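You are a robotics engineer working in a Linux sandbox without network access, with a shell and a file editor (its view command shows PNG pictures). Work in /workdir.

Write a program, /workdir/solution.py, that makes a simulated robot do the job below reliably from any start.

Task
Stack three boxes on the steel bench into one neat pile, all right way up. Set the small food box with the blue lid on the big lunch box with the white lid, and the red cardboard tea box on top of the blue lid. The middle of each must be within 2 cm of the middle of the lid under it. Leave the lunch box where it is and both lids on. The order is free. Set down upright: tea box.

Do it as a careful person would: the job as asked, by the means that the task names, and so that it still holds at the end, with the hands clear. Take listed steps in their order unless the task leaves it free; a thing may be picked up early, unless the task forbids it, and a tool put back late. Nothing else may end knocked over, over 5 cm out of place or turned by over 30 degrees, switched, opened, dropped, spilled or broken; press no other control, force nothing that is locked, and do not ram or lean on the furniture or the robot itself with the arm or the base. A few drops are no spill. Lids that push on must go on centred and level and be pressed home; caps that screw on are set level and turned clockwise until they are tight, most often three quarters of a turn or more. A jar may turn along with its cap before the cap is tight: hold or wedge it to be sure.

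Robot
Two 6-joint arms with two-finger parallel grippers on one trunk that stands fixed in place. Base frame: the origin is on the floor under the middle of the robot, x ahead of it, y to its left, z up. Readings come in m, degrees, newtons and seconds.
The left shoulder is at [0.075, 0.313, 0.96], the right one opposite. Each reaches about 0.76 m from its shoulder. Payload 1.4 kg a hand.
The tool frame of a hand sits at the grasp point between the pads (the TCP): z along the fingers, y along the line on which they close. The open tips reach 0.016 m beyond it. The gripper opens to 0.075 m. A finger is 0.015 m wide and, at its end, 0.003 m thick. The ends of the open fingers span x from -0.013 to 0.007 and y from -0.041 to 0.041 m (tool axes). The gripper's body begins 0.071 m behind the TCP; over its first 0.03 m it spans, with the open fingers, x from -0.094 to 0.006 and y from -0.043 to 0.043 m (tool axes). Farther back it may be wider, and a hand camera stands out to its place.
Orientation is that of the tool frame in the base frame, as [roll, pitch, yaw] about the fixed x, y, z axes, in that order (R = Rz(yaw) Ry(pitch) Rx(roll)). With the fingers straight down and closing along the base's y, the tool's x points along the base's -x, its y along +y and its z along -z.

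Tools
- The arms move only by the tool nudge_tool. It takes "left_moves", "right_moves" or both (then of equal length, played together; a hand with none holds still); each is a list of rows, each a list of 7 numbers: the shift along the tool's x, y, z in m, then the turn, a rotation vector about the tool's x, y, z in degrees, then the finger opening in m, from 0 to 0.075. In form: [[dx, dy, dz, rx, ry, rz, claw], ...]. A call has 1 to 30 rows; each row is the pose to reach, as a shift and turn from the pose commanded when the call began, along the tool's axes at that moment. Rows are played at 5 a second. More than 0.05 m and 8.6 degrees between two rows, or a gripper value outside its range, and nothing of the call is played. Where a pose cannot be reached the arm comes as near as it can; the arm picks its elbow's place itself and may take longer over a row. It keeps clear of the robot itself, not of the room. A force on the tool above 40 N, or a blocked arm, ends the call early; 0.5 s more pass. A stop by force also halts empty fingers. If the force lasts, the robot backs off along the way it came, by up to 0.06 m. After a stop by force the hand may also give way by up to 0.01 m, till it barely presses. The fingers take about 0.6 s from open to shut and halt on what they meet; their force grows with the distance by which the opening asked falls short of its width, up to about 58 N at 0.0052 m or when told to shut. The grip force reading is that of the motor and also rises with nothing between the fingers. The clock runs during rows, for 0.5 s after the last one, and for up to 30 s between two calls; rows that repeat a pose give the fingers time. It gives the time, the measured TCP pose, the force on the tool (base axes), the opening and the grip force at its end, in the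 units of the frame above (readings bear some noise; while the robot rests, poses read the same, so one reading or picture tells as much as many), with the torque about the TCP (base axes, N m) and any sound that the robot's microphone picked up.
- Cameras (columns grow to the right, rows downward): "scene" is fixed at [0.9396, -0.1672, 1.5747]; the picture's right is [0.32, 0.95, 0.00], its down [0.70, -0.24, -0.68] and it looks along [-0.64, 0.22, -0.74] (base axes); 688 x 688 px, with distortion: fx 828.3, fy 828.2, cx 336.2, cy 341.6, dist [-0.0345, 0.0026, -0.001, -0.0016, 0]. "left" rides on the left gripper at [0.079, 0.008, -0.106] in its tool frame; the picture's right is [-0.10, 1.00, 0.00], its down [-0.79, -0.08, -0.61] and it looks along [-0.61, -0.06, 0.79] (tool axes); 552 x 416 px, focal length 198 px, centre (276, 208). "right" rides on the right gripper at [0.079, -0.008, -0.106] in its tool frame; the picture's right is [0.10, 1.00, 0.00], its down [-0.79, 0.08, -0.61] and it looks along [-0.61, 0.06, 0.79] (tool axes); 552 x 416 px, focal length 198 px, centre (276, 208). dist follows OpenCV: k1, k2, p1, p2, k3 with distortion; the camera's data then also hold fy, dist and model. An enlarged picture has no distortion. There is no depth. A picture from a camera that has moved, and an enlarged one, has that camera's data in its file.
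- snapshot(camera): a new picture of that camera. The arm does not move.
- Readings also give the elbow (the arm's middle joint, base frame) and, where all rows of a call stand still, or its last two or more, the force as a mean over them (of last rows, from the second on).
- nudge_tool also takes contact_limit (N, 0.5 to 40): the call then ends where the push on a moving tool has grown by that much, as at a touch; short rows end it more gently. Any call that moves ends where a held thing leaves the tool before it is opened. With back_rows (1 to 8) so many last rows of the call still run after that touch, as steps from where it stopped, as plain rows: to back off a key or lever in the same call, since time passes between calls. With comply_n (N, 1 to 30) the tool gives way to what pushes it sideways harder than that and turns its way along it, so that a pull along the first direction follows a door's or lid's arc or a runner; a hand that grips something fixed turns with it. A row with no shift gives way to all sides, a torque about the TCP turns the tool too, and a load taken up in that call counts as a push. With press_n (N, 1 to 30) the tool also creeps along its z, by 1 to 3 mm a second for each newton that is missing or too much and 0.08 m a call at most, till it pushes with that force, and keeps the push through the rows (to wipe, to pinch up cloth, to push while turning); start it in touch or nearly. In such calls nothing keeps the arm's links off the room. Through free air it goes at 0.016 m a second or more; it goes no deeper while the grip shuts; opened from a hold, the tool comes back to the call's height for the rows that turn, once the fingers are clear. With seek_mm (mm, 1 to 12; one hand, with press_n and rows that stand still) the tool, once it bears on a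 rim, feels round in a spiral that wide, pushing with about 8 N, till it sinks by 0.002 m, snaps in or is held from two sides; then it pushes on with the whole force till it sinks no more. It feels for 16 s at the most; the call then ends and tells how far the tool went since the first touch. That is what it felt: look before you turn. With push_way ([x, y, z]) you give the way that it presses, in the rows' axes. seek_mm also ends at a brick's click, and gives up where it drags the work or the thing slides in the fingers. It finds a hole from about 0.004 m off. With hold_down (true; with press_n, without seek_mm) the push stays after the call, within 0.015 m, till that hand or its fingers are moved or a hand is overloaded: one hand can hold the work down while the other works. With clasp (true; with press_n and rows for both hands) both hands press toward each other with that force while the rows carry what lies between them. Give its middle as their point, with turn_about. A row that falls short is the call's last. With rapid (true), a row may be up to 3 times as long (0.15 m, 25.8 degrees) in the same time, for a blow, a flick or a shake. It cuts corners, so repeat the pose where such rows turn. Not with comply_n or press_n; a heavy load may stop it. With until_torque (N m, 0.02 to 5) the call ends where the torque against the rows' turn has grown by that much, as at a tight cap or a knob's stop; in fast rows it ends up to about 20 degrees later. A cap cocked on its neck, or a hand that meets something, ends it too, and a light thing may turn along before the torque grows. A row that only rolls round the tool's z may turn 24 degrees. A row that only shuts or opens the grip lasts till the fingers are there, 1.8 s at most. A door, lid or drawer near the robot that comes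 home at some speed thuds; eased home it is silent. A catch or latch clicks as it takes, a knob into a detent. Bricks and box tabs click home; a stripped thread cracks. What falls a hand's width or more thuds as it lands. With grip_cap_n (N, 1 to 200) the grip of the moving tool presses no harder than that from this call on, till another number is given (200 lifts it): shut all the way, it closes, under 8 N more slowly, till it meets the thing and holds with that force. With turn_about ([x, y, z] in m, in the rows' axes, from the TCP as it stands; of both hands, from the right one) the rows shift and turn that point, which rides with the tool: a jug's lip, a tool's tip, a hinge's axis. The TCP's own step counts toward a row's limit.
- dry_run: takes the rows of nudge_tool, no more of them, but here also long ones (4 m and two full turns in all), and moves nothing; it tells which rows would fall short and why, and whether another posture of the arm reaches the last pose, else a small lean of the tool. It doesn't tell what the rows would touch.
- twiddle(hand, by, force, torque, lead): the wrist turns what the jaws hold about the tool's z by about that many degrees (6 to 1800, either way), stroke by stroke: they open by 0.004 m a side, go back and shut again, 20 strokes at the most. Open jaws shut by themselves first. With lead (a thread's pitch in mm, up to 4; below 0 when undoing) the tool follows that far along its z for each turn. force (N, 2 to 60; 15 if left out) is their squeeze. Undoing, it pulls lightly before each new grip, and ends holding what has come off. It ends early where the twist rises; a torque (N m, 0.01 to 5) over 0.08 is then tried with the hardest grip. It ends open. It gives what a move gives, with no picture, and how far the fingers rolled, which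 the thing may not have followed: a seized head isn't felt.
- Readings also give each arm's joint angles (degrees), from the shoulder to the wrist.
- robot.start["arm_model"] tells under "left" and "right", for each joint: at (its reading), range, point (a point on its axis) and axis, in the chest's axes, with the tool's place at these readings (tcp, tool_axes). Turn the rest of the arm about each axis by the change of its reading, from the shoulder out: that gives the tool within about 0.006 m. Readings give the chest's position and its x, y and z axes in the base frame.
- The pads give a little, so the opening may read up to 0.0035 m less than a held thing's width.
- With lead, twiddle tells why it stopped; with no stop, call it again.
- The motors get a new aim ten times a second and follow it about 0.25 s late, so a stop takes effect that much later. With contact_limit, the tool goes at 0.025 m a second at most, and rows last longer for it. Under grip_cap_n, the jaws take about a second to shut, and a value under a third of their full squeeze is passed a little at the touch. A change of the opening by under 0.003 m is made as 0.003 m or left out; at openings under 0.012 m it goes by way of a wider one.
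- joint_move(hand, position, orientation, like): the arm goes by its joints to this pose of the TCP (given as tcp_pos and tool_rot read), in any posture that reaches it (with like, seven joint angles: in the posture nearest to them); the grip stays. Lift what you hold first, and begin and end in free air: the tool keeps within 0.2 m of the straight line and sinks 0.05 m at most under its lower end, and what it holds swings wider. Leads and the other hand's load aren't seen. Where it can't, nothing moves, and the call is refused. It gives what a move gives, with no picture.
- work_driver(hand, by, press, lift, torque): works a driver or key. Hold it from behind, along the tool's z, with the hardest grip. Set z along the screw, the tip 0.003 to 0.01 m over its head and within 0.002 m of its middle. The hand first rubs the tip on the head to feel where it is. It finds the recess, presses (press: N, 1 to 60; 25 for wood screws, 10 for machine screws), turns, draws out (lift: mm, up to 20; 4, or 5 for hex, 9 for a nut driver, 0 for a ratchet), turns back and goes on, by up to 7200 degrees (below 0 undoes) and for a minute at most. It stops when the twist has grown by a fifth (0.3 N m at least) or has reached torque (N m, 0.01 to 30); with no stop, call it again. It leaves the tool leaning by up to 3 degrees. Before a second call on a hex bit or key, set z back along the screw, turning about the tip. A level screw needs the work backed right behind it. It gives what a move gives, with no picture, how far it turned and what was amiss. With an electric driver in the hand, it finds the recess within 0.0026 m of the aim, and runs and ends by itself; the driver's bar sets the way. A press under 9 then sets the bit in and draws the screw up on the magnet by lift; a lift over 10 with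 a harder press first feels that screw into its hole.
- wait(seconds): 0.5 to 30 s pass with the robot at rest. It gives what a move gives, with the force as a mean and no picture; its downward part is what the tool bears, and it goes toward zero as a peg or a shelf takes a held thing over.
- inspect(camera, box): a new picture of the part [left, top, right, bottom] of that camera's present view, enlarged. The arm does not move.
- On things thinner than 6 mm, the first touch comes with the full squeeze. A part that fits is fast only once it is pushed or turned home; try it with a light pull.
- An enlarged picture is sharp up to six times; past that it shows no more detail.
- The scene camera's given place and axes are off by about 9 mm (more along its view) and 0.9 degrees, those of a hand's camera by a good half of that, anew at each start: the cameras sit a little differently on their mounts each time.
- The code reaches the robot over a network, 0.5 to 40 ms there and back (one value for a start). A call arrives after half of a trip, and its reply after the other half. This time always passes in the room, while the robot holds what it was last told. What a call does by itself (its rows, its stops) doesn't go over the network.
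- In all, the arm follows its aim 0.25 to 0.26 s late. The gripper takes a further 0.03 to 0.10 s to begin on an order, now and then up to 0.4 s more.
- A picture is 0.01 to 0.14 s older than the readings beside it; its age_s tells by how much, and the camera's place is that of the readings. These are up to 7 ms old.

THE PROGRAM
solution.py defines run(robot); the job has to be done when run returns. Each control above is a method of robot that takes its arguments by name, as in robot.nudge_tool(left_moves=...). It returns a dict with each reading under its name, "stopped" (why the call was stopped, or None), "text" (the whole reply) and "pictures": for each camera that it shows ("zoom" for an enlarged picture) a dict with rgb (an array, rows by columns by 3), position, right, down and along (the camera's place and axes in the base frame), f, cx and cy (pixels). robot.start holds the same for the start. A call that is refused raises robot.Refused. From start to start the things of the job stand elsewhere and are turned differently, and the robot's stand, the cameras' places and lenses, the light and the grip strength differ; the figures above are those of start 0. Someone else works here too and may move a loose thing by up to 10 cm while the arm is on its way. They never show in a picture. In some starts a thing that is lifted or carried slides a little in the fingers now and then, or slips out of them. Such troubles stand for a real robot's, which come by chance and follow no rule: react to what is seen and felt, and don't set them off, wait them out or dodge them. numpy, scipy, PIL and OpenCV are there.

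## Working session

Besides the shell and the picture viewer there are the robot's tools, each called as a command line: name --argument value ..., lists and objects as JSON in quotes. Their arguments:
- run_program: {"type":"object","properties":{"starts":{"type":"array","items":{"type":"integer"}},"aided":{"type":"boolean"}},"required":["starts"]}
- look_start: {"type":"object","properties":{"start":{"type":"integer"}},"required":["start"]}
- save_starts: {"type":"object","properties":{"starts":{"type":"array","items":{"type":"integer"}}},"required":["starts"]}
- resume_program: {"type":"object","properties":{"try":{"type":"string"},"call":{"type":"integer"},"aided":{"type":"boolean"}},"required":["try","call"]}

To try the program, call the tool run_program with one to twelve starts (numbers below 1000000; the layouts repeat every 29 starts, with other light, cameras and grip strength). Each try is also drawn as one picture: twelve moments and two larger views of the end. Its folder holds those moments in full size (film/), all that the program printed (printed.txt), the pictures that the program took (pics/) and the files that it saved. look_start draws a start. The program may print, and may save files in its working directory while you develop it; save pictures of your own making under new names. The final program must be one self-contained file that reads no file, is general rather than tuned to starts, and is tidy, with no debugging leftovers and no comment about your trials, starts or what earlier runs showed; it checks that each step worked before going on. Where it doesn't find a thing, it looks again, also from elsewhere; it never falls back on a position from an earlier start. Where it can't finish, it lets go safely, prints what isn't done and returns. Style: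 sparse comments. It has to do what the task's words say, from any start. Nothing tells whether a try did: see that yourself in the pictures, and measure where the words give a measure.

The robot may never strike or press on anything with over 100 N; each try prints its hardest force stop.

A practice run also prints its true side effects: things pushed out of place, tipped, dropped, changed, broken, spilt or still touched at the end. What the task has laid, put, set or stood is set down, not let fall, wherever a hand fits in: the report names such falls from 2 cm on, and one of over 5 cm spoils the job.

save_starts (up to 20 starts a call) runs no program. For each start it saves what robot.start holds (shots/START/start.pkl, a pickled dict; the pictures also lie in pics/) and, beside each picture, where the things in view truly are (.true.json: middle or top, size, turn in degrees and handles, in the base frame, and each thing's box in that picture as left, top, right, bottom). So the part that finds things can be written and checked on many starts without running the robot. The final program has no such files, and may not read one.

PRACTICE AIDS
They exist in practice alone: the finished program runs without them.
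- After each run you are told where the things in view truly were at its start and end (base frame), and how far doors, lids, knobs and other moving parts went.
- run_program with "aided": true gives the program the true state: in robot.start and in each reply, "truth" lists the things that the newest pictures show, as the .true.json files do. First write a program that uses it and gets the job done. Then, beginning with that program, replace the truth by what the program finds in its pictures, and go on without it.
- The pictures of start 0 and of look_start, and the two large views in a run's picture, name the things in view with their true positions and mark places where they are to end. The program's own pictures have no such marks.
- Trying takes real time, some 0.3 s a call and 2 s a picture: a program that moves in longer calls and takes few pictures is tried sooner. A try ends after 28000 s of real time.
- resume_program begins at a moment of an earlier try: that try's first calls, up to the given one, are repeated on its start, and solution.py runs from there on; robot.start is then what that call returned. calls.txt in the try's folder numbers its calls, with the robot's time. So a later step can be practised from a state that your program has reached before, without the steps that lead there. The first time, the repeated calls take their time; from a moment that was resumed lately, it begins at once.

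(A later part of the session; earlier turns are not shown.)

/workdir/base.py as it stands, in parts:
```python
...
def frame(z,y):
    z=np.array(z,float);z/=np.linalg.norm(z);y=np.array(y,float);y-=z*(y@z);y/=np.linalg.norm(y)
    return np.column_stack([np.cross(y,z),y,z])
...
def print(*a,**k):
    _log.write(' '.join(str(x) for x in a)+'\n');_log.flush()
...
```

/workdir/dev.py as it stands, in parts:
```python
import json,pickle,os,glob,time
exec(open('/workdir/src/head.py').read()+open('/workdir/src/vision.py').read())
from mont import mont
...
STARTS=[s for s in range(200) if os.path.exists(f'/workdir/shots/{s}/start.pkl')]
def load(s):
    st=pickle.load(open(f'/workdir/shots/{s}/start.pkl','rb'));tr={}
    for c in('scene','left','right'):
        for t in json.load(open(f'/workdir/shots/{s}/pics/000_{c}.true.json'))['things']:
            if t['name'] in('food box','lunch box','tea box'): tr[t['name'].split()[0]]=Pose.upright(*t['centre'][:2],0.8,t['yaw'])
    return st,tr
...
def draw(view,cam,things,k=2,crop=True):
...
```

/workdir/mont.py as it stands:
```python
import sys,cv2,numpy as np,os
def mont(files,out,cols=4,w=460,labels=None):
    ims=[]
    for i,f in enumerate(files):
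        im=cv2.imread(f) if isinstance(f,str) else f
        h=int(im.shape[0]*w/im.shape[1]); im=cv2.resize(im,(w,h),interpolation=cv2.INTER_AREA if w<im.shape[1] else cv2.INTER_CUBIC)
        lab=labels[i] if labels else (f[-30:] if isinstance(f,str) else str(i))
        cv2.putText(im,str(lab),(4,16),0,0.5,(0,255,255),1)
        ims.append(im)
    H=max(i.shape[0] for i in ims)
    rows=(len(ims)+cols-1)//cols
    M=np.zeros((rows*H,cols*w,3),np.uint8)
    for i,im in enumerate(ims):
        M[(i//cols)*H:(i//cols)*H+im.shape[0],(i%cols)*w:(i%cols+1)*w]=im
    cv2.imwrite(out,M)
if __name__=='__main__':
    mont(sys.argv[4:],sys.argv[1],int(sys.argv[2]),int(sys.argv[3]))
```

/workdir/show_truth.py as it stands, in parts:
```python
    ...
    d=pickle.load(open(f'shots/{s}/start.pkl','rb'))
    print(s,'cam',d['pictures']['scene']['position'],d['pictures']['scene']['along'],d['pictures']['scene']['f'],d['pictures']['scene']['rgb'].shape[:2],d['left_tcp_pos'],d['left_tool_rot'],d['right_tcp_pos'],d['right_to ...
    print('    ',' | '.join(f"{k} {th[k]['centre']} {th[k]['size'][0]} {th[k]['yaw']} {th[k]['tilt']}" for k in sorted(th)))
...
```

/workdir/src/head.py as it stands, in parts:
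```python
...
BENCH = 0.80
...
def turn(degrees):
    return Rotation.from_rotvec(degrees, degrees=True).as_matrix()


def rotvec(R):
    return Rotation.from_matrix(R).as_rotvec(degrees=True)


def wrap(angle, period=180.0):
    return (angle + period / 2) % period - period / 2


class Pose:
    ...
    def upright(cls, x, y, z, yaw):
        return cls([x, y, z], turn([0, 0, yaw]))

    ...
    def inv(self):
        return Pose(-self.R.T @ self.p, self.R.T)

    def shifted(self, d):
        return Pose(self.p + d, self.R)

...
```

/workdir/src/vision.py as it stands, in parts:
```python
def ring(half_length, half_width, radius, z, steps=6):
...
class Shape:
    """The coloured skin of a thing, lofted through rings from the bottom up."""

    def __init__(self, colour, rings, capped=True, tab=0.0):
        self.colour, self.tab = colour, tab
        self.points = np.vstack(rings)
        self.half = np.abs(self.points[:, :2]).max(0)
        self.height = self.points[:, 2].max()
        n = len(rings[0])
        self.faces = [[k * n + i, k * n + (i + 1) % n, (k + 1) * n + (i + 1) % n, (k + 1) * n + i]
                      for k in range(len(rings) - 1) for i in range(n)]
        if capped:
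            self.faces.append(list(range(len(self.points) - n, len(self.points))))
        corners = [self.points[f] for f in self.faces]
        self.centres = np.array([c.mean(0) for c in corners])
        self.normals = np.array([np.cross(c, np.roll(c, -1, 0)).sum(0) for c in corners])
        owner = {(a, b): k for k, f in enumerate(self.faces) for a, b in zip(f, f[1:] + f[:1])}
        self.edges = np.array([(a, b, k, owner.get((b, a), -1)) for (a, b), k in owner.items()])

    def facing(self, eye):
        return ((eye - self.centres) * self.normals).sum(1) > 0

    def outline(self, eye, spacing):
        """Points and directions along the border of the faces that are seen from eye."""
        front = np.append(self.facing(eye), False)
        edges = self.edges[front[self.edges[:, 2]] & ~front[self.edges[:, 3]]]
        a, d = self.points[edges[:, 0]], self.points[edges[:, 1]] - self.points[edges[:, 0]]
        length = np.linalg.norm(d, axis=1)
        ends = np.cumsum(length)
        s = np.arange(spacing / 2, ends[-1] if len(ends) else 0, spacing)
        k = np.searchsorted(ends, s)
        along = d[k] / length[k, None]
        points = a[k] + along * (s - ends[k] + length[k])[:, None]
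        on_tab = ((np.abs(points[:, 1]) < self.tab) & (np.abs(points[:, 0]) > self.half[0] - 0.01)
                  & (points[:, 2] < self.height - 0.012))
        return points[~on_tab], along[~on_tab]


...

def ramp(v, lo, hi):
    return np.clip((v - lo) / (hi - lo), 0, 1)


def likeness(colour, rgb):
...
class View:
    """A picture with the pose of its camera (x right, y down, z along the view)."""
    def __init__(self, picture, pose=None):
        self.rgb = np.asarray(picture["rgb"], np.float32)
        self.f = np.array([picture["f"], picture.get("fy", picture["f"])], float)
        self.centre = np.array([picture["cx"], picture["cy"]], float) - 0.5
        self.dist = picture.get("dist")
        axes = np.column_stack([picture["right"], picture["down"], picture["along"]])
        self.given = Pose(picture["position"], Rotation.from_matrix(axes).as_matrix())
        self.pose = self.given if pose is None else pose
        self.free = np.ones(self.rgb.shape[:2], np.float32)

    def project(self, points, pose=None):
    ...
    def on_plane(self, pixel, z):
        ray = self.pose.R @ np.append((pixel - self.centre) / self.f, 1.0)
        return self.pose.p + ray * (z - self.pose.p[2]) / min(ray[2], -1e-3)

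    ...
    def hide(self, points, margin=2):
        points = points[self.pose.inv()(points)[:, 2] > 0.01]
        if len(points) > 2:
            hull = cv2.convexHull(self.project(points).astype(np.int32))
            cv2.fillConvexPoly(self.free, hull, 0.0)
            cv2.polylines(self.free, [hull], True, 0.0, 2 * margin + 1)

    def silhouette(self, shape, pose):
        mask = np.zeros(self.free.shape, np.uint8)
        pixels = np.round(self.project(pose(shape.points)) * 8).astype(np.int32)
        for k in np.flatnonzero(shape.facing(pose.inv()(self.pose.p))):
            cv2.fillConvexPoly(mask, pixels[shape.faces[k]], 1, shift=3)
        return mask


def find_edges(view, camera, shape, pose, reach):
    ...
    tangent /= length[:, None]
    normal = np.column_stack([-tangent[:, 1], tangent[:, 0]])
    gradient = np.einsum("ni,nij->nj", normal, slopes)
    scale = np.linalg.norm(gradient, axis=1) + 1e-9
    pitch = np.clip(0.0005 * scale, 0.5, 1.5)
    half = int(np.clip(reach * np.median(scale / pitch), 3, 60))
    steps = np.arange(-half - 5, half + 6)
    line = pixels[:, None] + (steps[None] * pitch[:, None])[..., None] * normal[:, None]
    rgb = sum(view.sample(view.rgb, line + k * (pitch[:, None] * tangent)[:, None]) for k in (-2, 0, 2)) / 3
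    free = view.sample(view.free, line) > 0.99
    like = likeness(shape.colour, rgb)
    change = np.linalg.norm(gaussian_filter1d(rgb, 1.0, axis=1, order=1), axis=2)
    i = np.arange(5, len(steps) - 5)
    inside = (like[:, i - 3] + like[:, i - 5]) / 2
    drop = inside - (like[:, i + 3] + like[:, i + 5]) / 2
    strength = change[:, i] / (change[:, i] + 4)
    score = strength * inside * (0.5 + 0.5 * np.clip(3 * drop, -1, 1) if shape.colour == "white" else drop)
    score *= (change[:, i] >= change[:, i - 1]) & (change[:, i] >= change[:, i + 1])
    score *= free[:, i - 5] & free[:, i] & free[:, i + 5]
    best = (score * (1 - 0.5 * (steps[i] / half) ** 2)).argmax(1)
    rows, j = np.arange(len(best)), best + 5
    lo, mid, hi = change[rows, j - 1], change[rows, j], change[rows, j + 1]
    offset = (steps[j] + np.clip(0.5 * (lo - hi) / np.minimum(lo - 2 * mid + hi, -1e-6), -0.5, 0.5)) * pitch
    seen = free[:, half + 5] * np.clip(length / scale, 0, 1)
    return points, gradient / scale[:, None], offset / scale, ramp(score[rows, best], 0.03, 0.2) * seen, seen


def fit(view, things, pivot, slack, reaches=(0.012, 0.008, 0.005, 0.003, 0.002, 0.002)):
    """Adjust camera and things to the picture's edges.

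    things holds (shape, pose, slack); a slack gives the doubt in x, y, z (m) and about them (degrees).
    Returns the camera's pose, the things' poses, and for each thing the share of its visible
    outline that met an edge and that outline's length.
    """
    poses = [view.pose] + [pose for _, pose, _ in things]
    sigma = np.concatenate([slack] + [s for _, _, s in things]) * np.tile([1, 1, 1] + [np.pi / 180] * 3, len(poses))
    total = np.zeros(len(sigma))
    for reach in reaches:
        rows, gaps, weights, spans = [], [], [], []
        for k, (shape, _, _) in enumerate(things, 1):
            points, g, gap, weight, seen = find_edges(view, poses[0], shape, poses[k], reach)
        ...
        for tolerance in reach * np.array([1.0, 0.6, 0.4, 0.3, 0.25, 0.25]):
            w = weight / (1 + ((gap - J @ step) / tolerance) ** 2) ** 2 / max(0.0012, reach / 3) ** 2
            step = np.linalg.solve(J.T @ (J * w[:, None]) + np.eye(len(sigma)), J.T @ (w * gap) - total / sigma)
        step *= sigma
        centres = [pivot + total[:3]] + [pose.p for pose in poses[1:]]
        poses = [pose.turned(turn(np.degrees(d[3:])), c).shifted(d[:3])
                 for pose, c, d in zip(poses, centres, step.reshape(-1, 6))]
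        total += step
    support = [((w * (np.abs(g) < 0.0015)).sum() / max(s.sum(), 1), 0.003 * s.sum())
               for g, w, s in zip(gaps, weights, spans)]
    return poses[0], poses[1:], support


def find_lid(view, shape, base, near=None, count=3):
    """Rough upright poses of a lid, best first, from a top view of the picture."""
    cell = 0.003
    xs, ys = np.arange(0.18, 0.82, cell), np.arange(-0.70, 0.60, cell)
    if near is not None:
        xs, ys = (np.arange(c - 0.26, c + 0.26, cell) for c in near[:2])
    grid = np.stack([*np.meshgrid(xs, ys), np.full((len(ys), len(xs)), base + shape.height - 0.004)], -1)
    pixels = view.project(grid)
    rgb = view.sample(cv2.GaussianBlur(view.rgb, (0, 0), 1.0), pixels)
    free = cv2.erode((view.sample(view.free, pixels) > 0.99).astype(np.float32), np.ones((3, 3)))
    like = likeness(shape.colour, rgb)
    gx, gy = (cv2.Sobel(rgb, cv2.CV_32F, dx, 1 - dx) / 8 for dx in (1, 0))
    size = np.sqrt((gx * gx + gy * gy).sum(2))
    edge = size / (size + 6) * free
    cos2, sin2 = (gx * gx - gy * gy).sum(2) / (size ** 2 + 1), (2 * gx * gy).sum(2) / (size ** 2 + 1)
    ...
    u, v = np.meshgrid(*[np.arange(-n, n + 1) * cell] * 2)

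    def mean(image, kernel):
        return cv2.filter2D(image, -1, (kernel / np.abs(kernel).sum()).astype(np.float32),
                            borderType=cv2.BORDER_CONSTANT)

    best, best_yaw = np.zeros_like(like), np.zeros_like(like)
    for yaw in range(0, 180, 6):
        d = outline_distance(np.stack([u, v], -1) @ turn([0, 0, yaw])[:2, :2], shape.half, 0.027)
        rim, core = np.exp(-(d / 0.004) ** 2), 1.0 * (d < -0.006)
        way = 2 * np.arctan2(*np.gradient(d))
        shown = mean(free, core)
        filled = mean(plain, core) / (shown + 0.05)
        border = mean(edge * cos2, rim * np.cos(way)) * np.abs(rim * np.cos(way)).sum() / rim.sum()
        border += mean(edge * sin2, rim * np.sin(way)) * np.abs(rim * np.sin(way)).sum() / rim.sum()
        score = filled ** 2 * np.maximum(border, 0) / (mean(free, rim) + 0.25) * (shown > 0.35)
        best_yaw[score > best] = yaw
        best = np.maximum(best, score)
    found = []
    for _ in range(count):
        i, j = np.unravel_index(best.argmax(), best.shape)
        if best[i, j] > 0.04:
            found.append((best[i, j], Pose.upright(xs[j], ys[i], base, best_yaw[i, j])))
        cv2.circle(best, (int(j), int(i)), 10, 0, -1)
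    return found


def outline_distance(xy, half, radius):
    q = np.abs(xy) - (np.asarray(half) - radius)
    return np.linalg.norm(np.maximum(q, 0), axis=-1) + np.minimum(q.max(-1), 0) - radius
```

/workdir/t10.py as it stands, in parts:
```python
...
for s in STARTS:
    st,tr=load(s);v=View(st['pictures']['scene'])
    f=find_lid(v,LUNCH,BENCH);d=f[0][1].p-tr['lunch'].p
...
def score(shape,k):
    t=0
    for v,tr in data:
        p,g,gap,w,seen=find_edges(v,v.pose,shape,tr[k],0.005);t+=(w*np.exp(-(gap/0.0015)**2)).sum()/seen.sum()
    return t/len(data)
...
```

View /workdir/v/a.png

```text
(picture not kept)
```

```bash
cd /workdir && python3 - <<'E'
from dev import *
print(sorted(set(tuple(np.round(load(s)[0]['pictures']['scene']['position'],1)) for s in STARTS)).__repr__().replace('np.float64',''))
print([(s,np.round(load(s)[0]['left_tcp_pos'],2).tolist(),np.round(load(s)[0]['right_tcp_pos'],2).tolist()) for s in STARTS[:29:3]])
E
python3 - <<'E'
s=open('/workdir/src/vision.py').read()
s=s.replace('''    def __init__(self, colour, rings, capped=True, tab=0.0):
        self.colour, self.tab = colour, tab
''','''    def __init__(self, colour, rings, capped=True, blind=None):
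        self.colour, self.blind = colour, blind
''')
a=s.index("        on_tab = (");b=s.index("def ramp(")
s=s[:a]+'''        shown = ~self.blind(*np.abs(points.T))
        return points[shown], along[shown]


def lid(colour, length, width, top, tab):
    a, b, r = length / 2, width / 2, CORNER
    rings = [ring(a - inset, b - inset, r - inset, top - depth)
             for inset, depth in [(0, RIM), (0, 0.004), (0.001, 0.0012), (0.004, 0)]]
    return Shape(colour, rings, blind=lambda x, y, z: (y < tab) & (x > a - 0.01) & (z < top - 0.012))


def finger(side, opening):
    rings = []
    for z, back, thick in [(-0.070, -0.094, 0.023), (-0.055, -0.094, 0.023), (-0.037, -0.052, 0.016),
                           (-0.012, -0.030, 0.007), (0.016, -0.006, 0.003)]:
        lo, hi = sorted([side * opening / 2, side * (opening / 2 + thick)])
        rings.append(np.array([[0.006, hi, z], [back, hi, z], [back, lo, z], [0.006, lo, z]]))
    return Shape("dark", rings, blind=lambda x, y, z: z > 0.03)


def block(*spans):
    return np.array(list(itertools.product(*spans)))


def hand_parts(opening):
    """Corner points of convex pieces that make up a hand, in its tool frame."""
    parts = [finger(side, opening).points[k:k + 8] for side in (-1, 1) for k in range(0, 16, 4)]
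    return parts + [block((-0.094, 0.007), (-0.052, 0.052), (-0.090, -0.060)),
                    block((-0.075, -0.012), (-0.030, 0.030), (-0.180, -0.090))]


CORNER, RIM, RECESS = 0.029, 0.017, 0.004
SHAPES = {
    "lunch box": lid("white", 0.200, 0.135, 0.070, tab=0.040),
    "food box": lid("blue", 0.170, 0.098, 0.068, tab=0.034),
    "tea box": Shape("red", [ring(0.0685, 0.031, 0.002, 0.001, 2), ring(0.0675, 0.029, 0.002, 0.051, 2),
                             ring(0.067, 0.024, 0.002, 0.077, 2)], capped=False,
                     blind=lambda x, y, z: (x > 0.06) & (y < 0.028) & (z < 0.01)),
}
LUNCH, FOOD, TEA = SHAPES


'''+s[b:]
s=s.replace("shape.half, 0.027)","shape.half, CORNER)")
s=s.replace('''    support = [((w * (np.abs(g) < 0.0015)).sum() / max(s.sum(), 1), 0.003 * s.sum())
               for g, w, s in zip(gaps, weights, spans)]''','''    support = [(w * np.exp(-(g / 0.0025) ** 4)).sum() / (s.sum() + 15) for g, w, s in zip(gaps, weights, spans)]''')
s=s.replace('''    Returns the camera's pose, the things' poses, and for each thing the share of its visible
    outline that met an edge and that outline's length.''','''    Returns the camera's pose, the things' poses and the share of each outline that met an edge.''')
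s+='''

def find_tea(view, base):
    """Rough upright poses of the tea box at the largest red patches."""
    red = cv2.morphologyEx((likeness("red", view.rgb) * view.free > 0.6).astype(np.uint8),
                           cv2.MORPH_CLOSE, np.ones((5, 5), np.uint8))
    _, _, stats, centres = cv2.connectedComponentsWithStats(red)
    areas, found = stats[1:, cv2.CC_STAT_AREA], []
    for k in [k for k in np.argsort(-areas)[:3] if areas[k] > max(60, areas.max() / 5)]:
        x, y, _ = view.on_plane(centres[k + 1], base + 0.045)
        if 0.15 < x < 0.85 and abs(y) < 0.75:
            found += [pose for yaw in range(0, 180, 15) for pose in around(Pose.upright(x, y, base, yaw), 0.06, 0.015)]
    return found


def around(pose, reach, step, angles=(0,)):
    steps = np.arange(-round(reach / step), round(reach / step) + 1) * step
    return [Pose(pose.p + [dx, dy, 0], turn([0, 0, angle]) @ pose.R)
            for dx in steps for dy in steps for angle in angles if np.hypot(dx, dy) <= reach + 1e-6]


def shortlist(view, shape, poses, count):
    """The poses whose silhouettes stand out best from their surroundings in the shape's colour."""
    like, scores = likeness(shape.colour, view.rgb)[::2, ::2], []
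    free = view.free[::2, ::2]
    for pose in poses:
        inside = view.silhouette(shape, pose)
        x, y, w, h = cv2.boundingRect(inside)
        window = np.s_[max(y - 6, 0):y + h + 6, max(x - 6, 0):x + w + 6]
        inside = inside[window]
        outside = (cv2.dilate(inside, np.ones((11, 11), np.uint8)) - inside) * free[window]
        inside = inside * free[window]
        scores.append((like[window] * inside).sum() / (inside.sum() + 50)
                      - (like[window] * outside).sum() / (outside.sum() + 1))
    return [poses[k] for k in np.argsort(scores)[::-1][:count]]


def match(view, shape, poses, pivot, camera_slack, slack):
    """The best fit from several first guesses: its quality, the camera's pose and the thing's pose."""
    like = ramp(likeness(shape.colour, view.rgb), 0.1, 0.5)[::2, ::2]
    best = (0.0, view.pose, None)
    for guess in poses:
        camera, (pose,), (support,) = fit(view, [(shape, guess, slack)], pivot, camera_slack)
        inside = view.silhouette(shape, pose, camera) * view.free[::2, ::2]
        quality = support * ramp((like * inside).sum() / (inside.sum() + 30), 0.2, 0.6)
        if quality > best[0]:
            best = (quality, camera, pose)
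    return best
'''
s=s.replace('''    def silhouette(self, shape, pose):
        mask = np.zeros(self.free.shape, np.uint8)
        pixels = np.round(self.project(pose(shape.points)) * 8).astype(np.int32)
        for k in np.flatnonzero(shape.facing(pose.inv()(self.pose.p))):
''','''    def silhouette(self, shape, pose, camera=None):
        """The shape's pixels, at half the picture's size."""
        camera = camera or self.pose
        mask = np.zeros(self.free[::2, ::2].shape, np.uint8)
        if camera.inv()(pose(shape.points))[:, 2].min() < 0.02:
            return mask
        pixels = np.round(self.project(pose(shape.points), camera) * 4).astype(np.int32)
        for k in np.flatnonzero(shape.facing(pose.inv()(camera.p))):
''')
open('/workdir/src/vision.py','w').write(s)
E
cat > t4.py <<'E'
from dev import *
CAM=[1e-6,1e-6,.012,.7,.7,1e-6];FLAT=[.03,.03,1e-6,1e-6,1e-6,10]
t=time.time()
for s in STARTS:
    st,tr=load(s);v=View(st['pictures']['scene']);o=[]
    for n,k in(('lunch',LUNCH),('food',FOOD),('tea',TEA)):
        sh=SHAPES[k]
        g=[p for _,p in find_lid(v,sh,BENCH)] if n!='tea' else shortlist(v,sh,find_tea(v,BENCH),8)
        q,c,p=match(v,sh,g,tr[n].p,CAM,FLAT)
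        if p is None: o.append('none');continue
        o.append('%.2f e%s y%.1f'%(q,np.round((p.p-tr[n].p)[:2]*1000),wrap(p.yaw-tr[n].yaw)))
    print(s,' | '.join(o))
print(time.time()-t)
E
python3 t4.py
```

```text
[((0.1), (-0.6), (2.0)), ((0.3), (0.7), (1.6)), ((0.3), (1.0), (1.9)), ((0.4), (-0.6), (1.5)), ((0.4), (-0.6), (1.6)), ((0.4), (0.6), (1.7)), ((0.4), (0.7), (1.6)), ((0.4), (0.8), (1.4)), ((0.4), (1.0), (1.8)), ((0.5), (-1.1), (2.2)), ((0.5), (-0.4), (1.7)), ((0.5), (0.6), (1.7)), ((0.5), (0.7), (1.6)), ((0.5), (1.0), (1.8)), ((0.6), (0.6), (1.6)), ((0.6), (0.6), (1.7)), ((0.6), (0.7), (1.4)), ((0.6), (0.7), (1.5)), ((0.6), (0.7), (1.6)), ((0.6), (0.8), (1.5)), ((0.6), (1.1), (1.6)), ((0.7), (0.4), (1.6)), ((0.7), (0.5), (1.7)), ((0.7), (0.6), (1.5)), ((0.7), (0.7), (1.5)), ((0.8), (-0.5), (1.5)), ((0.8), (-0.3), (1.5)), ((0.8), (-0.3), (1.6)), ((0.8), (0.1), (1.7)), ((0.8), (0.6), (1.6)), ((0.8), (1.0), (1.7)), ((0.9), (-0.2), (1.6)), ((0.9), (-0.1), (1.7)), ((0.9), (0.2), (1.7))]
[(0, [0.24, 0.49, 1.03], [0.25, -0.1, 1.03]), (3, [0.24, 0.48, 1.03], [0.31, -0.3, 0.88]), (6, [0.25, 0.48, 1.02], [0.3, -0.3, 0.88]), (9, [0.23, 0.49, 1.03], [0.4, -0.3, 0.89]), (12, [0.31, 0.24, 1.03], [0.4, -0.3, 0.88]), (15, [0.22, 0.5, 1.03], [0.4, -0.3, 0.88]), (18, [0.22, 0.5, 1.03], [0.4, -0.3, 0.88]), (21, [0.24, 0.49, 1.03], [0.4, -0.3, 0.88]), (25, [0.23, 0.5, 1.03], [0.4, -0.3, 0.88]), (29, [0.24, 0.49, 1.03], [0.4, -0.3, 0.89])]
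0 0.84 e[-21.  -6.] y0.7 | 0.68 e[ -2. -16.] y0.8 | 0.51 e[ 26. -17.] y1.4
1 0.90 e[  9. -19.] y0.1 | 0.88 e[  8. -21.] y0.2 | 0.67 e[ 11. -34.] y-0.1
2 0.89 e[-10.  14.] y-0.2 | 0.81 e[-9. 15.] y0.1 | 0.61 e[-9. 33.] y0.2
3 0.83 e[-1. 12.] y0.6 | 0.79 e[-1. 27.] y-0.8 | 0.53 e[ 5. 16.] y0.4
4 0.89 e[-26. -10.] y0.3 | 0.49 e[-27. -13.] y0.9 | 0.72 e[-24.  -5.] y1.6
5 0.86 e[-37. -19.] y0.1 | 0.82 e[-22. -11.] y0.0 | 0.52 e[-24. -10.] y0.2
6 0.90 e[-5. -3.] y-0.4 | 0.84 e[-2.  3.] y-0.8 | 0.26 e[-10.  -2.] y-0.3
7 0.89 e[-5. -4.] y-0.2 | 0.87 e[-5. -5.] y-0.1 | 0.42 e[-7. -9.] y-0.2
8 0.87 e[ -3. -14.] y0.6 | 0.88 e[ -5. -11.] y0.7 | 0.59 e[ -0. -12.] y1.2
9 0.90 e[-10.  22.] y0.1 | 0.86 e[-13.  17.] y-1.0 | 0.06 e[-14.  25.] y8.8
10 0.90 e[15. -6.] y-0.4 | 0.86 e[ 20. -22.] y-0.4 | 0.65 e[14. -5.] y-1.3
11 0.82 e[-31.  19.] y0.7 | 0.79 e[-10.   2.] y0.9 | 0.14 e[-13.   3.] y0.1
12 0.88 e[-0.  2.] y-0.3 | 0.79 e[3. 5.] y-0.8 | 0.60 e[-3.  4.] y-1.3
13 0.90 e[-20. -22.] y-0.6 | 0.82 e[-17. -43.] y-1.0 | 0.56 e[-23. -29.] y-0.1
14 0.91 e[ 11. -12.] y0.9 | 0.86 e[  7. -14.] y0.9 | 0.56 e[ 14. -14.] y1.6
15 0.85 e[-13. -17.] y-0.0 | 0.89 e[-13. -13.] y-0.1 | 0.49 e[-17. -31.] y-0.1
16 0.72 e[-14. -26.] y1.0 | 0.65 e[-18. -35.] y2.2 | 0.58 e[ -8. -31.] y1.4
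17 0.85 e[21. -1.] y-0.2 | 0.83 e[20.  5.] y-0.8 | 0.67 e[20. -2.] y-0.4
18 0.87 e[-27. -18.] y-0.7 | 0.90 e[-5. -5.] y-0.7 | 0.51 e[-13.  -5.] y-0.5
19 0.82 e[13. -5.] y0.4 | 0.83 e[17.  6.] y0.2 | 0.46 e[15. -2.] y-1.0
20 0.91 e[-4. -4.] y0.7 | 0.85 e[-6. -3.] y0.6 | 0.67 e[ -2. -15.] y1.7
21 0.84 e[-34.  -3.] y-0.7 | 0.80 e[-24.  10.] y-0.9 | 0.20 e[-34.  -5.] y-1.4
23 0.84 e[ -2. -17.] y0.1 | 0.88 e[ -2. -13.] y0.1 | 0.67 e[ -5. -29.] y-0.7
24 0.87 e[-9. -8.] y-0.4 | 0.87 e[-7. -8.] y-0.5 | 0.54 e[-10.   3.] y0.2
25 0.90 e[14. 15.] y0.7 | 0.88 e[10. 11.] y1.0 | 0.63 e[16. 22.] y1.0
27 0.74 e[167. 160.] y1.8 | 0.69 e[15. -1.] y0.2 | 0.41 e[13. -2.] y-0.4
28 0.85 e[2. 8.] y-0.3 | 0.71 e[16. -9.] y-0.5 | 0.53 e[ 1. -8.] y0.2
29 0.89 e[-14.  -8.] y0.5 | 0.83 e[-16.   6.] y0.4 | 0.54 e[-14. -10.] y0.6
30 0.85 e[ -1. -11.] y0.5 | 0.84 e[ -5. -20.] y0.6 | 0.66 e[  2. -12.] y0.4
31 0.84 e[ 2. -9.] y-0.1 | 0.77 e[6. 2.] y-0.3 | 0.55 e[6. 0.] y-0.1
32 0.84 e[ -4. -48.] y-0.1 | 0.88 e[  3. -22.] y-0.2 | 0.61 e[  1. -30.] y-1.1
33 0.85 e[-10.  -9.] y0.8 | 0.77 e[-4.  5.] y0.6 | 0.60 e[ 6. 26.] y0.7
34 0.87 e[-1. -0.] y0.2 | 0.87 e[ 6. 12.] y0.5 | 0.52 e[ 8. 19.] y-0.3
35 0.90 e[ -9. -15.] y-1.3 | 0.82 e[ -5. -15.] y-0.8 | 0.71 e[-14. -20.] y-1.8
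36 0.90 e[-25.   2.] y-0.5 | 0.88 e[-22.  -3.] y-1.0 | 0.37 e[-27.   4.] y1.2
37 0.86 e[-15.  -2.] y-0.2 | 0.87 e[ -2. -15.] y-0.2 | 0.29 e[ -3. -17.] y0.2
38 0.89 e[17. -7.] y0.0 | 0.83 e[ 16. -14.] y-0.4 | 0.61 e[ 11. -37.] y-2.0
39 0.85 e[-14.  -5.] y0.3 | 0.84 e[-18. -14.] y0.6 | 0.60 e[-12.  -1.] y1.6
74.30524277687073
```

```bash
cd /workdir && cat > t5.py <<'E'
from dev import *
CAM=[1e-6,1e-6,.012,.7,.7,1e-6];FLAT=[.03,.03,1e-6,1e-6,1e-6,10]
ims=[]
for s in (27,16,4):
    st,tr=load(s);v=View(st['pictures']['scene']);th=[]
    for k in(LUNCH,FOOD):
      sh=SHAPES[k]
      for sc,g in find_lid(v,sh,BENCH):
        q,c,p=match(v,sh,[g],g.p,CAM,FLAT);print(s,k,round(sc,2),round(q,2),g.p,c.p-v.pose.p);th.append((sh,g))
    ims.append(draw(v,v.pose,th,k=1,crop=False))
mont(ims,'v/a.png',3,640)
E
python3 t5.py
```

```text
27 lunch box 0.48 0.73 [ 0.456 -0.064  0.8  ] [ 0.0075  0.0012 -0.0047]
27 lunch box 0.26 0.75 [0.609 0.098 0.8  ] [-0.0001 -0.0003 -0.0028]
27 lunch box 0.23 0.72 [0.744 0.209 0.8  ] [-0.0001  0.0002 -0.0007]
27 food box 0.43 0.69 [0.444 0.17  0.8  ] [ 0.0036  0.0025 -0.0018]
27 food box 0.14 0.33 [0.444 0.206 0.8  ] [0.0004 0.     0.0015]
27 food box 0.12 0.42 [0.447 0.14  0.8  ] [ 0.0003 -0.      0.0006]
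16 lunch box 0.33 0.71 [ 0.477 -0.061  0.8  ] [ 0.0079 -0.0014  0.03  ]
16 lunch box 0.18 0.41 [ 0.483 -0.091  0.8  ] [ 0.0001  0.0045 -0.0011]
16 lunch box 0.15 0.5 [ 0.477 -0.028  0.8  ] [ 0.0034 -0.0059  0.0277]
16 food box 0.39 0.64 [0.462 0.164 0.8  ] [-0.0037 -0.0183  0.0073]
16 food box 0.19 0.34 [0.465 0.134 0.8  ] [ 0.0002 -0.0001 -0.0006]
16 food box 0.1 0.37 [0.465 0.194 0.8  ] [-0.0019  0.0006  0.005 ]
4 lunch box 0.51 0.89 [ 0.465 -0.013  0.8  ] [-0.0101 -0.0064  0.0166]
4 lunch box 0.3 0.63 [ 0.63  -0.646  0.8  ] [-0.0056  0.008  -0.008 ]
4 lunch box 0.22 0.59 [ 0.66  -0.643  0.8  ] [-0.0025  0.0034  0.0013]
4 food box 0.08 0.49 [0.453 0.218 0.8  ] [-0.0001  0.0006  0.0195]
```

View /workdir/v/a.png

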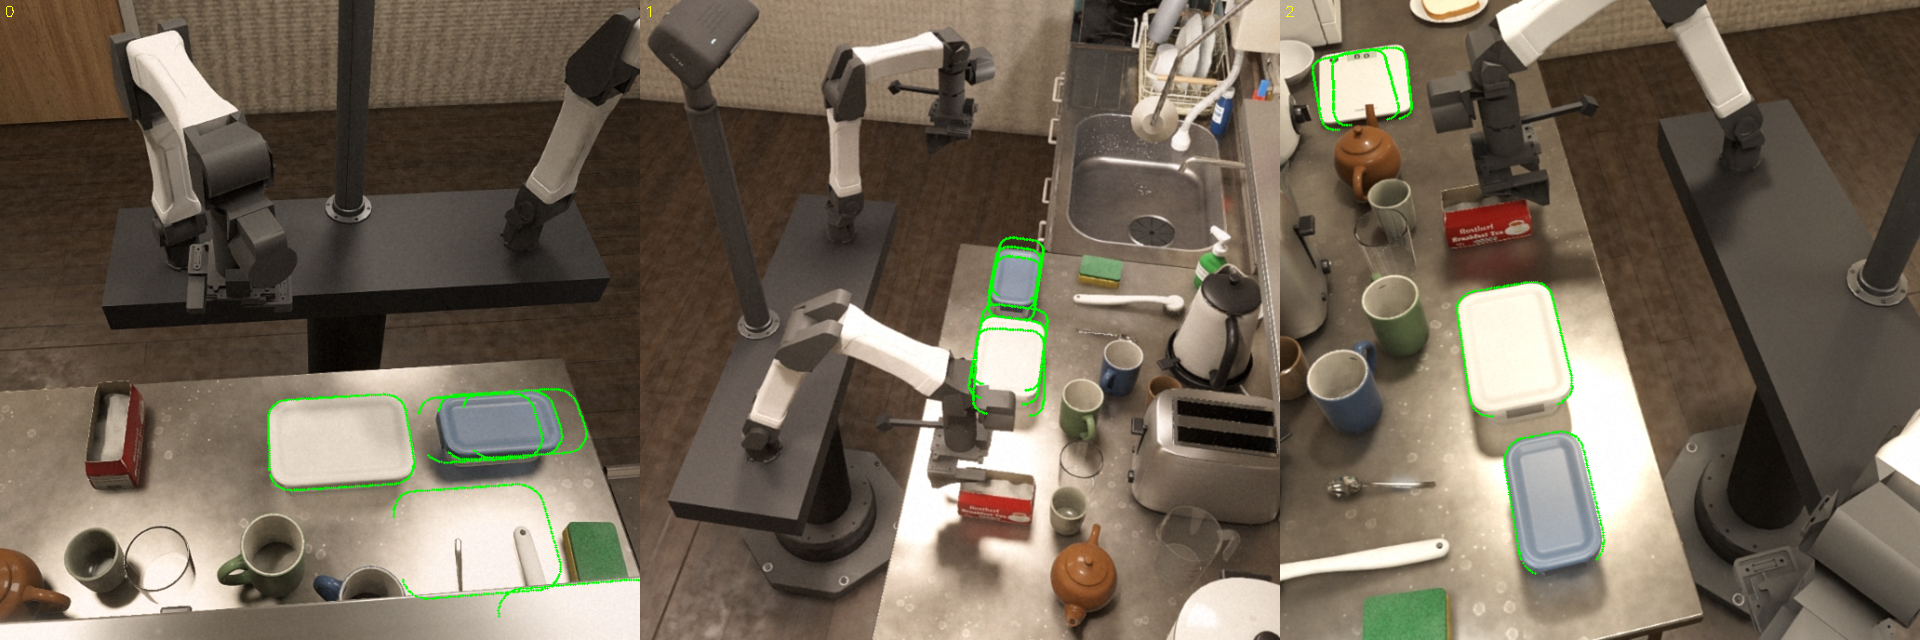

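```bash
cd /workdir && python3 - <<'E'
s=open('/workdir/src/vision.py').read()
s=s.replace("for k in (-2, 0, 2)) / 3","for k in (-3, -1.5, 0, 1.5, 3)) / 5")
s=s.replace("strength = change[:, i] / (change[:, i] + 4)","strength = change[:, i] ** 2 / (change[:, i] ** 2 + 20)")
s=s.replace("ramp(score[rows, best], 0.03, 0.2)","ramp(score[rows, best], 0.04, 0.22)")
s=s.replace('''        if best[i, j] > 0.04:
            found.append((best[i, j], Pose.upright(xs[j], ys[i], base, best_yaw[i, j])))
''','''        if best[i, j] > least:
            found.append(Pose.upright(xs[j], ys[i], base, best_yaw[i, j]))
''')
s=s.replace("    found = []\n    for _ in range(count):","    found, least = [], max(0.02, 0.65 * best.max())\n    for _ in range(count):")
s=s.replace("xs, ys = (np.arange(c - 0.26, c + 0.26, cell) for c in near[:2])","xs, ys = (np.arange(c - 0.3, c + 0.3, cell) for c in near[:2])")
s=s.replace("(shown > 0.35)","(shown > 0.2)")
s=s.replace("    found, least =","    if near is not None:\n        best *= np.linalg.norm(grid[..., :2] - near[:2], axis=-1) < 0.18\n    found, least =")
open('/workdir/src/vision.py','w').write(s)
E
cat > src/arms.py <<'E'


class Trouble(Exception):
    pass


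class Arm:
    """One arm: its kinematics, the pose it is told (aim), the pose it reads and the pose it is seen to have."""

    JOINTS = [0, 1, 3, 4, 5, 6]

    def __init__(self, robot, hand):
        self.robot, self.hand, self.side = robot, hand, 1 if hand == "left" else -1
        start = robot.start
        model = start["arm_model"][hand]
        chest = Pose(start["chest position"], np.transpose(start["chest axes"]))
        self.zero, self.range, points, axes = (np.array(model[k])[self.JOINTS] for k in ("at", "range", "point", "axis"))
        self.range = self.range + [2, -2]
        self.range[2, 0] = 25
        self.points, self.axes = chest(points), axes @ chest.R.T
        self.tool = chest * Pose(model["tcp"], Rotation.from_matrix(np.transpose(model["tool_axes"])).as_matrix())
        self.note(start)
        self.aim, self.claw, self.error = self.read, min(self.width, OPEN), Pose([0, 0, 0])
        self.mount = self.read.inv() * View(start["pictures"][hand]).given
        self.parked = False

    def note(self, reply):
        rpy = reply[self.hand + "_tool_rot"]
        self.read = Pose(reply[self.hand + "_tcp_pos"], Rotation.from_euler("xyz", rpy, degrees=True).as_matrix())
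        self.width = reply[self.hand + "_width"]

    @property
    def pose(self):
        return self.read * self.error

    def forward(self, angles):
        chain, points, axes = Pose([0, 0, 0]), [], []
        for point, axis, R in zip(self.points, self.axes, turn(self.axes * (angles - self.zero)[:, None])):
            points.append(chain(point)), axes.append(chain.R @ axis)
            chain = chain * Pose(point - R @ point, R)
        return chain * self.tool, np.array(points), np.array(axes)

    def solve(self, pose):
        """Joint angles that bring the tool to a pose, or None."""
        goal = pose * self.error.inv()
        heading = -np.degrees(np.arctan2(*(goal.p - self.points[0])[1::-1]))
        angles = np.array([heading, 20, 110, 0, 90, 0], float)
        for _ in range(40):
            tool, points, axes = self.forward(angles)
            miss = np.concatenate([goal.p - tool.p, 0.2 * np.radians(rotvec(goal.R @ tool.R.T))])
            if np.linalg.norm(miss) < 0.001:
                return angles
            J = np.vstack([np.cross(axes, tool.p - points).T, 0.2 * axes.T])
            step = np.degrees(np.linalg.solve(J.T @ J + 1e-4 * np.eye(6), J.T @ miss))
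            angles = np.clip(angles + step * min(1, 25 / np.abs(step).max()), *self.range.T)
        return None

    def move(self, aim, claw=None, speed=0.1, rest=1, **options):
        """Take the aim along a straight line, gently at both ends."""
        change = self.aim.inv() * aim
        claw = self.claw if claw is None else claw
        twist = rotvec(change.R)
        rows = int(np.ceil(max(np.linalg.norm(change.p) / (0.2 * speed), np.linalg.norm(twist) / 5, 1)))
        if rows + rest > 30:
            self.move(self.aim * Pose(change.p / 2, turn(twist / 2)), claw, speed, rest, **options)
            return self.move(aim, claw, speed, rest, **options)
        shares = [(1 - np.cos(np.pi * min(k / rows, 1))) / 2 for k in range(1, rows + rest + 1)]
        moves = [[*map(float, change.p * s), *map(float, twist * s), float(self.claw + (claw - self.claw) * s)]
                 for s in shares]
        reply = self.robot.nudge_tool(**{self.hand + "_moves": moves}, **options)
        self.note(reply)
        self.aim, self.claw, self.parked = aim, claw, False
        if reply["stopped"] or np.linalg.norm(aim.p - self.read.p) > 0.045:
            self.aim = self.read
            raise Trouble(f"the {self.hand} arm was stopped ({reply['stopped'] or 'it fell short'})")

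    def shift(self, d, **options):
        self.move(self.aim.shifted(d), **options)

    def go(self, pose, tolerance=0.004, **options):
        """Move straight to a pose, then make up for the distance by which the soft joints trail."""
        goal = pose * self.error.inv()
        way, lag = goal.p - self.read.p, self.aim.p - self.read.p
        lag[2] = lag[2] if abs(way[2]) < 0.002 or way[2] * lag[2] > 0 else 0.004 * np.sign(way[2])
        self.move(goal.shifted(np.clip(lag, [-0.003, -0.003, -0.018], [0.003, 0.003, 0.018])), **options)
        for _ in range(4):
            miss = goal.p - self.read.p
            if np.linalg.norm(miss) < tolerance:
                break
            lag = np.clip(self.aim.p + miss - goal.p, -0.025, 0.025)
            self.move(goal.shifted(lag), speed=0.04)

    def rise(self, z):
        if self.read.p[2] < z - 0.02:
            self.move(self.read.shifted(UP * (z - self.read.p[2])))

    def swing(self, pose):
        """Go by the joints, through free air."""
        goal, angles = pose * self.error.inv(), self.solve(pose)
        if angles is None:
            raise Trouble(f"the {self.hand} arm can't reach")
        try:
            reply = self.robot.joint_move(
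                hand=self.hand, position=goal.p.tolist(), like=np.insert(angles, 2, 0).tolist(),
                orientation=Rotation.from_matrix(goal.R).as_euler("xyz", degrees=True).tolist())
        except self.robot.Refused as refusal:
            raise Trouble(f"the {self.hand} arm can't go there ({refusal})") from None
        self.note(reply)
        self.aim, self.parked = goal, False
        if reply["stopped"]:
            self.aim = self.read
            raise Trouble(f"the {self.hand} arm was stopped ({reply['stopped']})")

    def park(self):
        if not self.parked:
            self.rise(HIGH)
            self.swing(pointing([0.23, 0.42 * self.side, HIGH], 25 * self.side, 0))
            self.parked = True

    def view(self, mask=True):
        reply = self.robot.snapshot(camera=self.hand)
        self.note(reply)
        view = View(reply["pictures"][self.hand], self.pose * self.mount)
        for part in hand_parts(self.width) if mask else []:
            view.hide(self.pose(part))
        return view

    def calibrate(self):
        """Find where the camera sits on the hand from the outline of the open fingers."""
        view = self.view(mask=False)
        view.pose = self.mount
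        fingers = [(finger(side, self.width), Pose([0, 0, 0]), FIXED) for side in (-1, 1)]
        mount, _, support = fit(view, fingers, self.mount.p, [0.005] * 3 + [0.6] * 3)
        if min(support) > 0.5:
            self.mount = mount
        return min(support) > 0.5


def pointing(position, heading, lean, roll=0):
    """A tool pose whose fingers lean from straight down toward a heading, with the camera beneath them."""
    return Pose(position, turn([0, 0, heading]) @ turn([0, -lean, 0]) @ np.diag([-1.0, 1, -1]) @ turn([0, 0, roll]))


def clearance(tool, opening, things):
    """The least distance of a hand from the bench and from the given things."""
    points = tool([a + (b - a) * s for part in hand_parts(opening) + [CAMERA]
                   for a, b in itertools.combinations(part, 2) for s in (0, 0.33, 0.67, 1)])
    least = points[:, 2].min() - BENCH
    for name, pose in things.items():
        local = pose.inv()(points)
        beside = outline_distance(local[:, :2], SHAPES[name].half + 0.002, 0.003 if name == TEA else CORNER)
        least = min(least, np.maximum(beside, local[:, 2] - SHAPES[name].height).min())
    return least
E
cat > src/job.py <<'E'


class Grip:
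    """How one of the boxes is taken, in its own frame."""

    def __init__(self, hand, opening, force, widths, choices, way, vantage, tilts):
        self.hand, self.opening, self.force, self.widths = hand, opening, force, widths
        self.choices, self.way, self.vantage, self.tilts = choices, way, np.array(vantage), tilts


def rim_grips():
    """The food box is wider than the jaws, so a nearly level hand pinches the rim of a long side."""
    tip = np.array([0.006, 0.012 - SHAPES[FOOD].half[1], SHAPES[FOOD].height - RIM / 2])
    for dip, heading in itertools.product(range(12, 37, 4), (60, 52, 72, 90)):
        tool = pointing(tip, heading, 90 - dip, -90)
        yield tool.shifted(-tool.R @ TIP)


def straddle_grips():
    for lean in (50, 56, 62, 66, 42, 34, 26):
        yield pointing([-0.028, 0, 0.046 + 0.0004 * max(lean - 40, 0)], 0, lean)


GRIPS = {
    FOOD: Grip("left", 0.044, 30, (0.011, 0.026), list(rim_grips()), lambda tool: np.array([0, 1.0, 0]),
               [0, -0.04, 0.11], range(6, 34, 3)),
    TEA: Grip("right", OPEN, 14, (0.042, 0.069), list(straddle_grips()), lambda tool: tool.R[:, 2],
              [-0.07, 0, 0.10], (0, -4, 4, -8, 8, -12, 12)),
}
BELOW = {FOOD: LUNCH, TEA: FOOD}
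LEAST_QUALITY = {LUNCH: 0.4, FOOD: 0.4, TEA: 0.2}
HALF_TURN = Pose.upright(0, 0, 0, 180)
ON_PLANE = [0.03, 0.03, 1e-6, 1e-6, 1e-6, 6]


def seat(pose, name):
    """Where a box stands when it is set squarely on the lid of this one."""
    return pose.shifted(UP * (SHAPES[name].height - RECESS))


def hull(name, pose):
    points = SHAPES[name].points
    return pose(points)


class Job:
    def __init__(self, robot):
        self.robot = robot
        self.arms = {hand: Arm(robot, hand) for hand in HANDS}
        self.at = {}
        self.held = None

    # Seeing

    def hide_others(self, view, name, poses):
        view = copy.copy(view)
        view.free = view.free.copy()
        for other, pose in poses.items():
            if other == name:
                continue
            if name in poses and abs(pose.p[2] - poses[name].p[2]) < 0.03:
                nearer = np.linalg.norm(pose.p - view.pose.p) < np.linalg.norm(poses[name].p - view.pose.p)
            else:
                nearer = name not in poses or pose.p[2] > poses[name].p[2]
            if nearer:
                view.hide(hull(other, pose))
        return view

    def search(self, view, name, found, camera_slack):
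        """Look for a box on the bench and on the lids found so far, anywhere in a picture."""
        shape, results = SHAPES[name], []
        view = self.hide_others(view, name, {n: p for n, p in found.items() if n != BELOW.get(name)})
        if name == LUNCH:
            cover = np.maximum(likeness("blue", view.rgb), likeness("red", view.rgb)) > 0.6
            cover = cv2.morphologyEx(cover.astype(np.uint8), cv2.MORPH_OPEN, np.ones((5, 5), np.uint8))
            view.free *= 1 - cv2.dilate(cover, np.ones((3, 3), np.uint8))
        near = self.at[name].p if name == LUNCH and name in self.at else None
        for under in [None] + list(found):
            base = BENCH if under is None else seat(found[under], under).p[2]
            guesses = shortlist(view, shape, find_tea(view, base), 6) if name == TEA else find_lid(view, shape, base, near)
            if under is not None and name == FOOD:
                guesses += around(seat(found[under], under), 0.015, 0.015)
            for guess in guesses:
                over = [n for n, p in found.items()
                        if outline_distance(p.inv()(guess.p)[:2], SHAPES[n].half, CORNER) < 0.005]
                if (over[-1] if over else None) == under:
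                    results.append(match(view, shape, [guess], guess.p, camera_slack, ON_PLANE) + (guess,))
        quality, _, pose, _ = max(results, key=lambda r: r[0], default=(0, None, None, None))
        return pose if quality > LEAST_QUALITY[name] else None
E
echo
```

```text
(no output)
```

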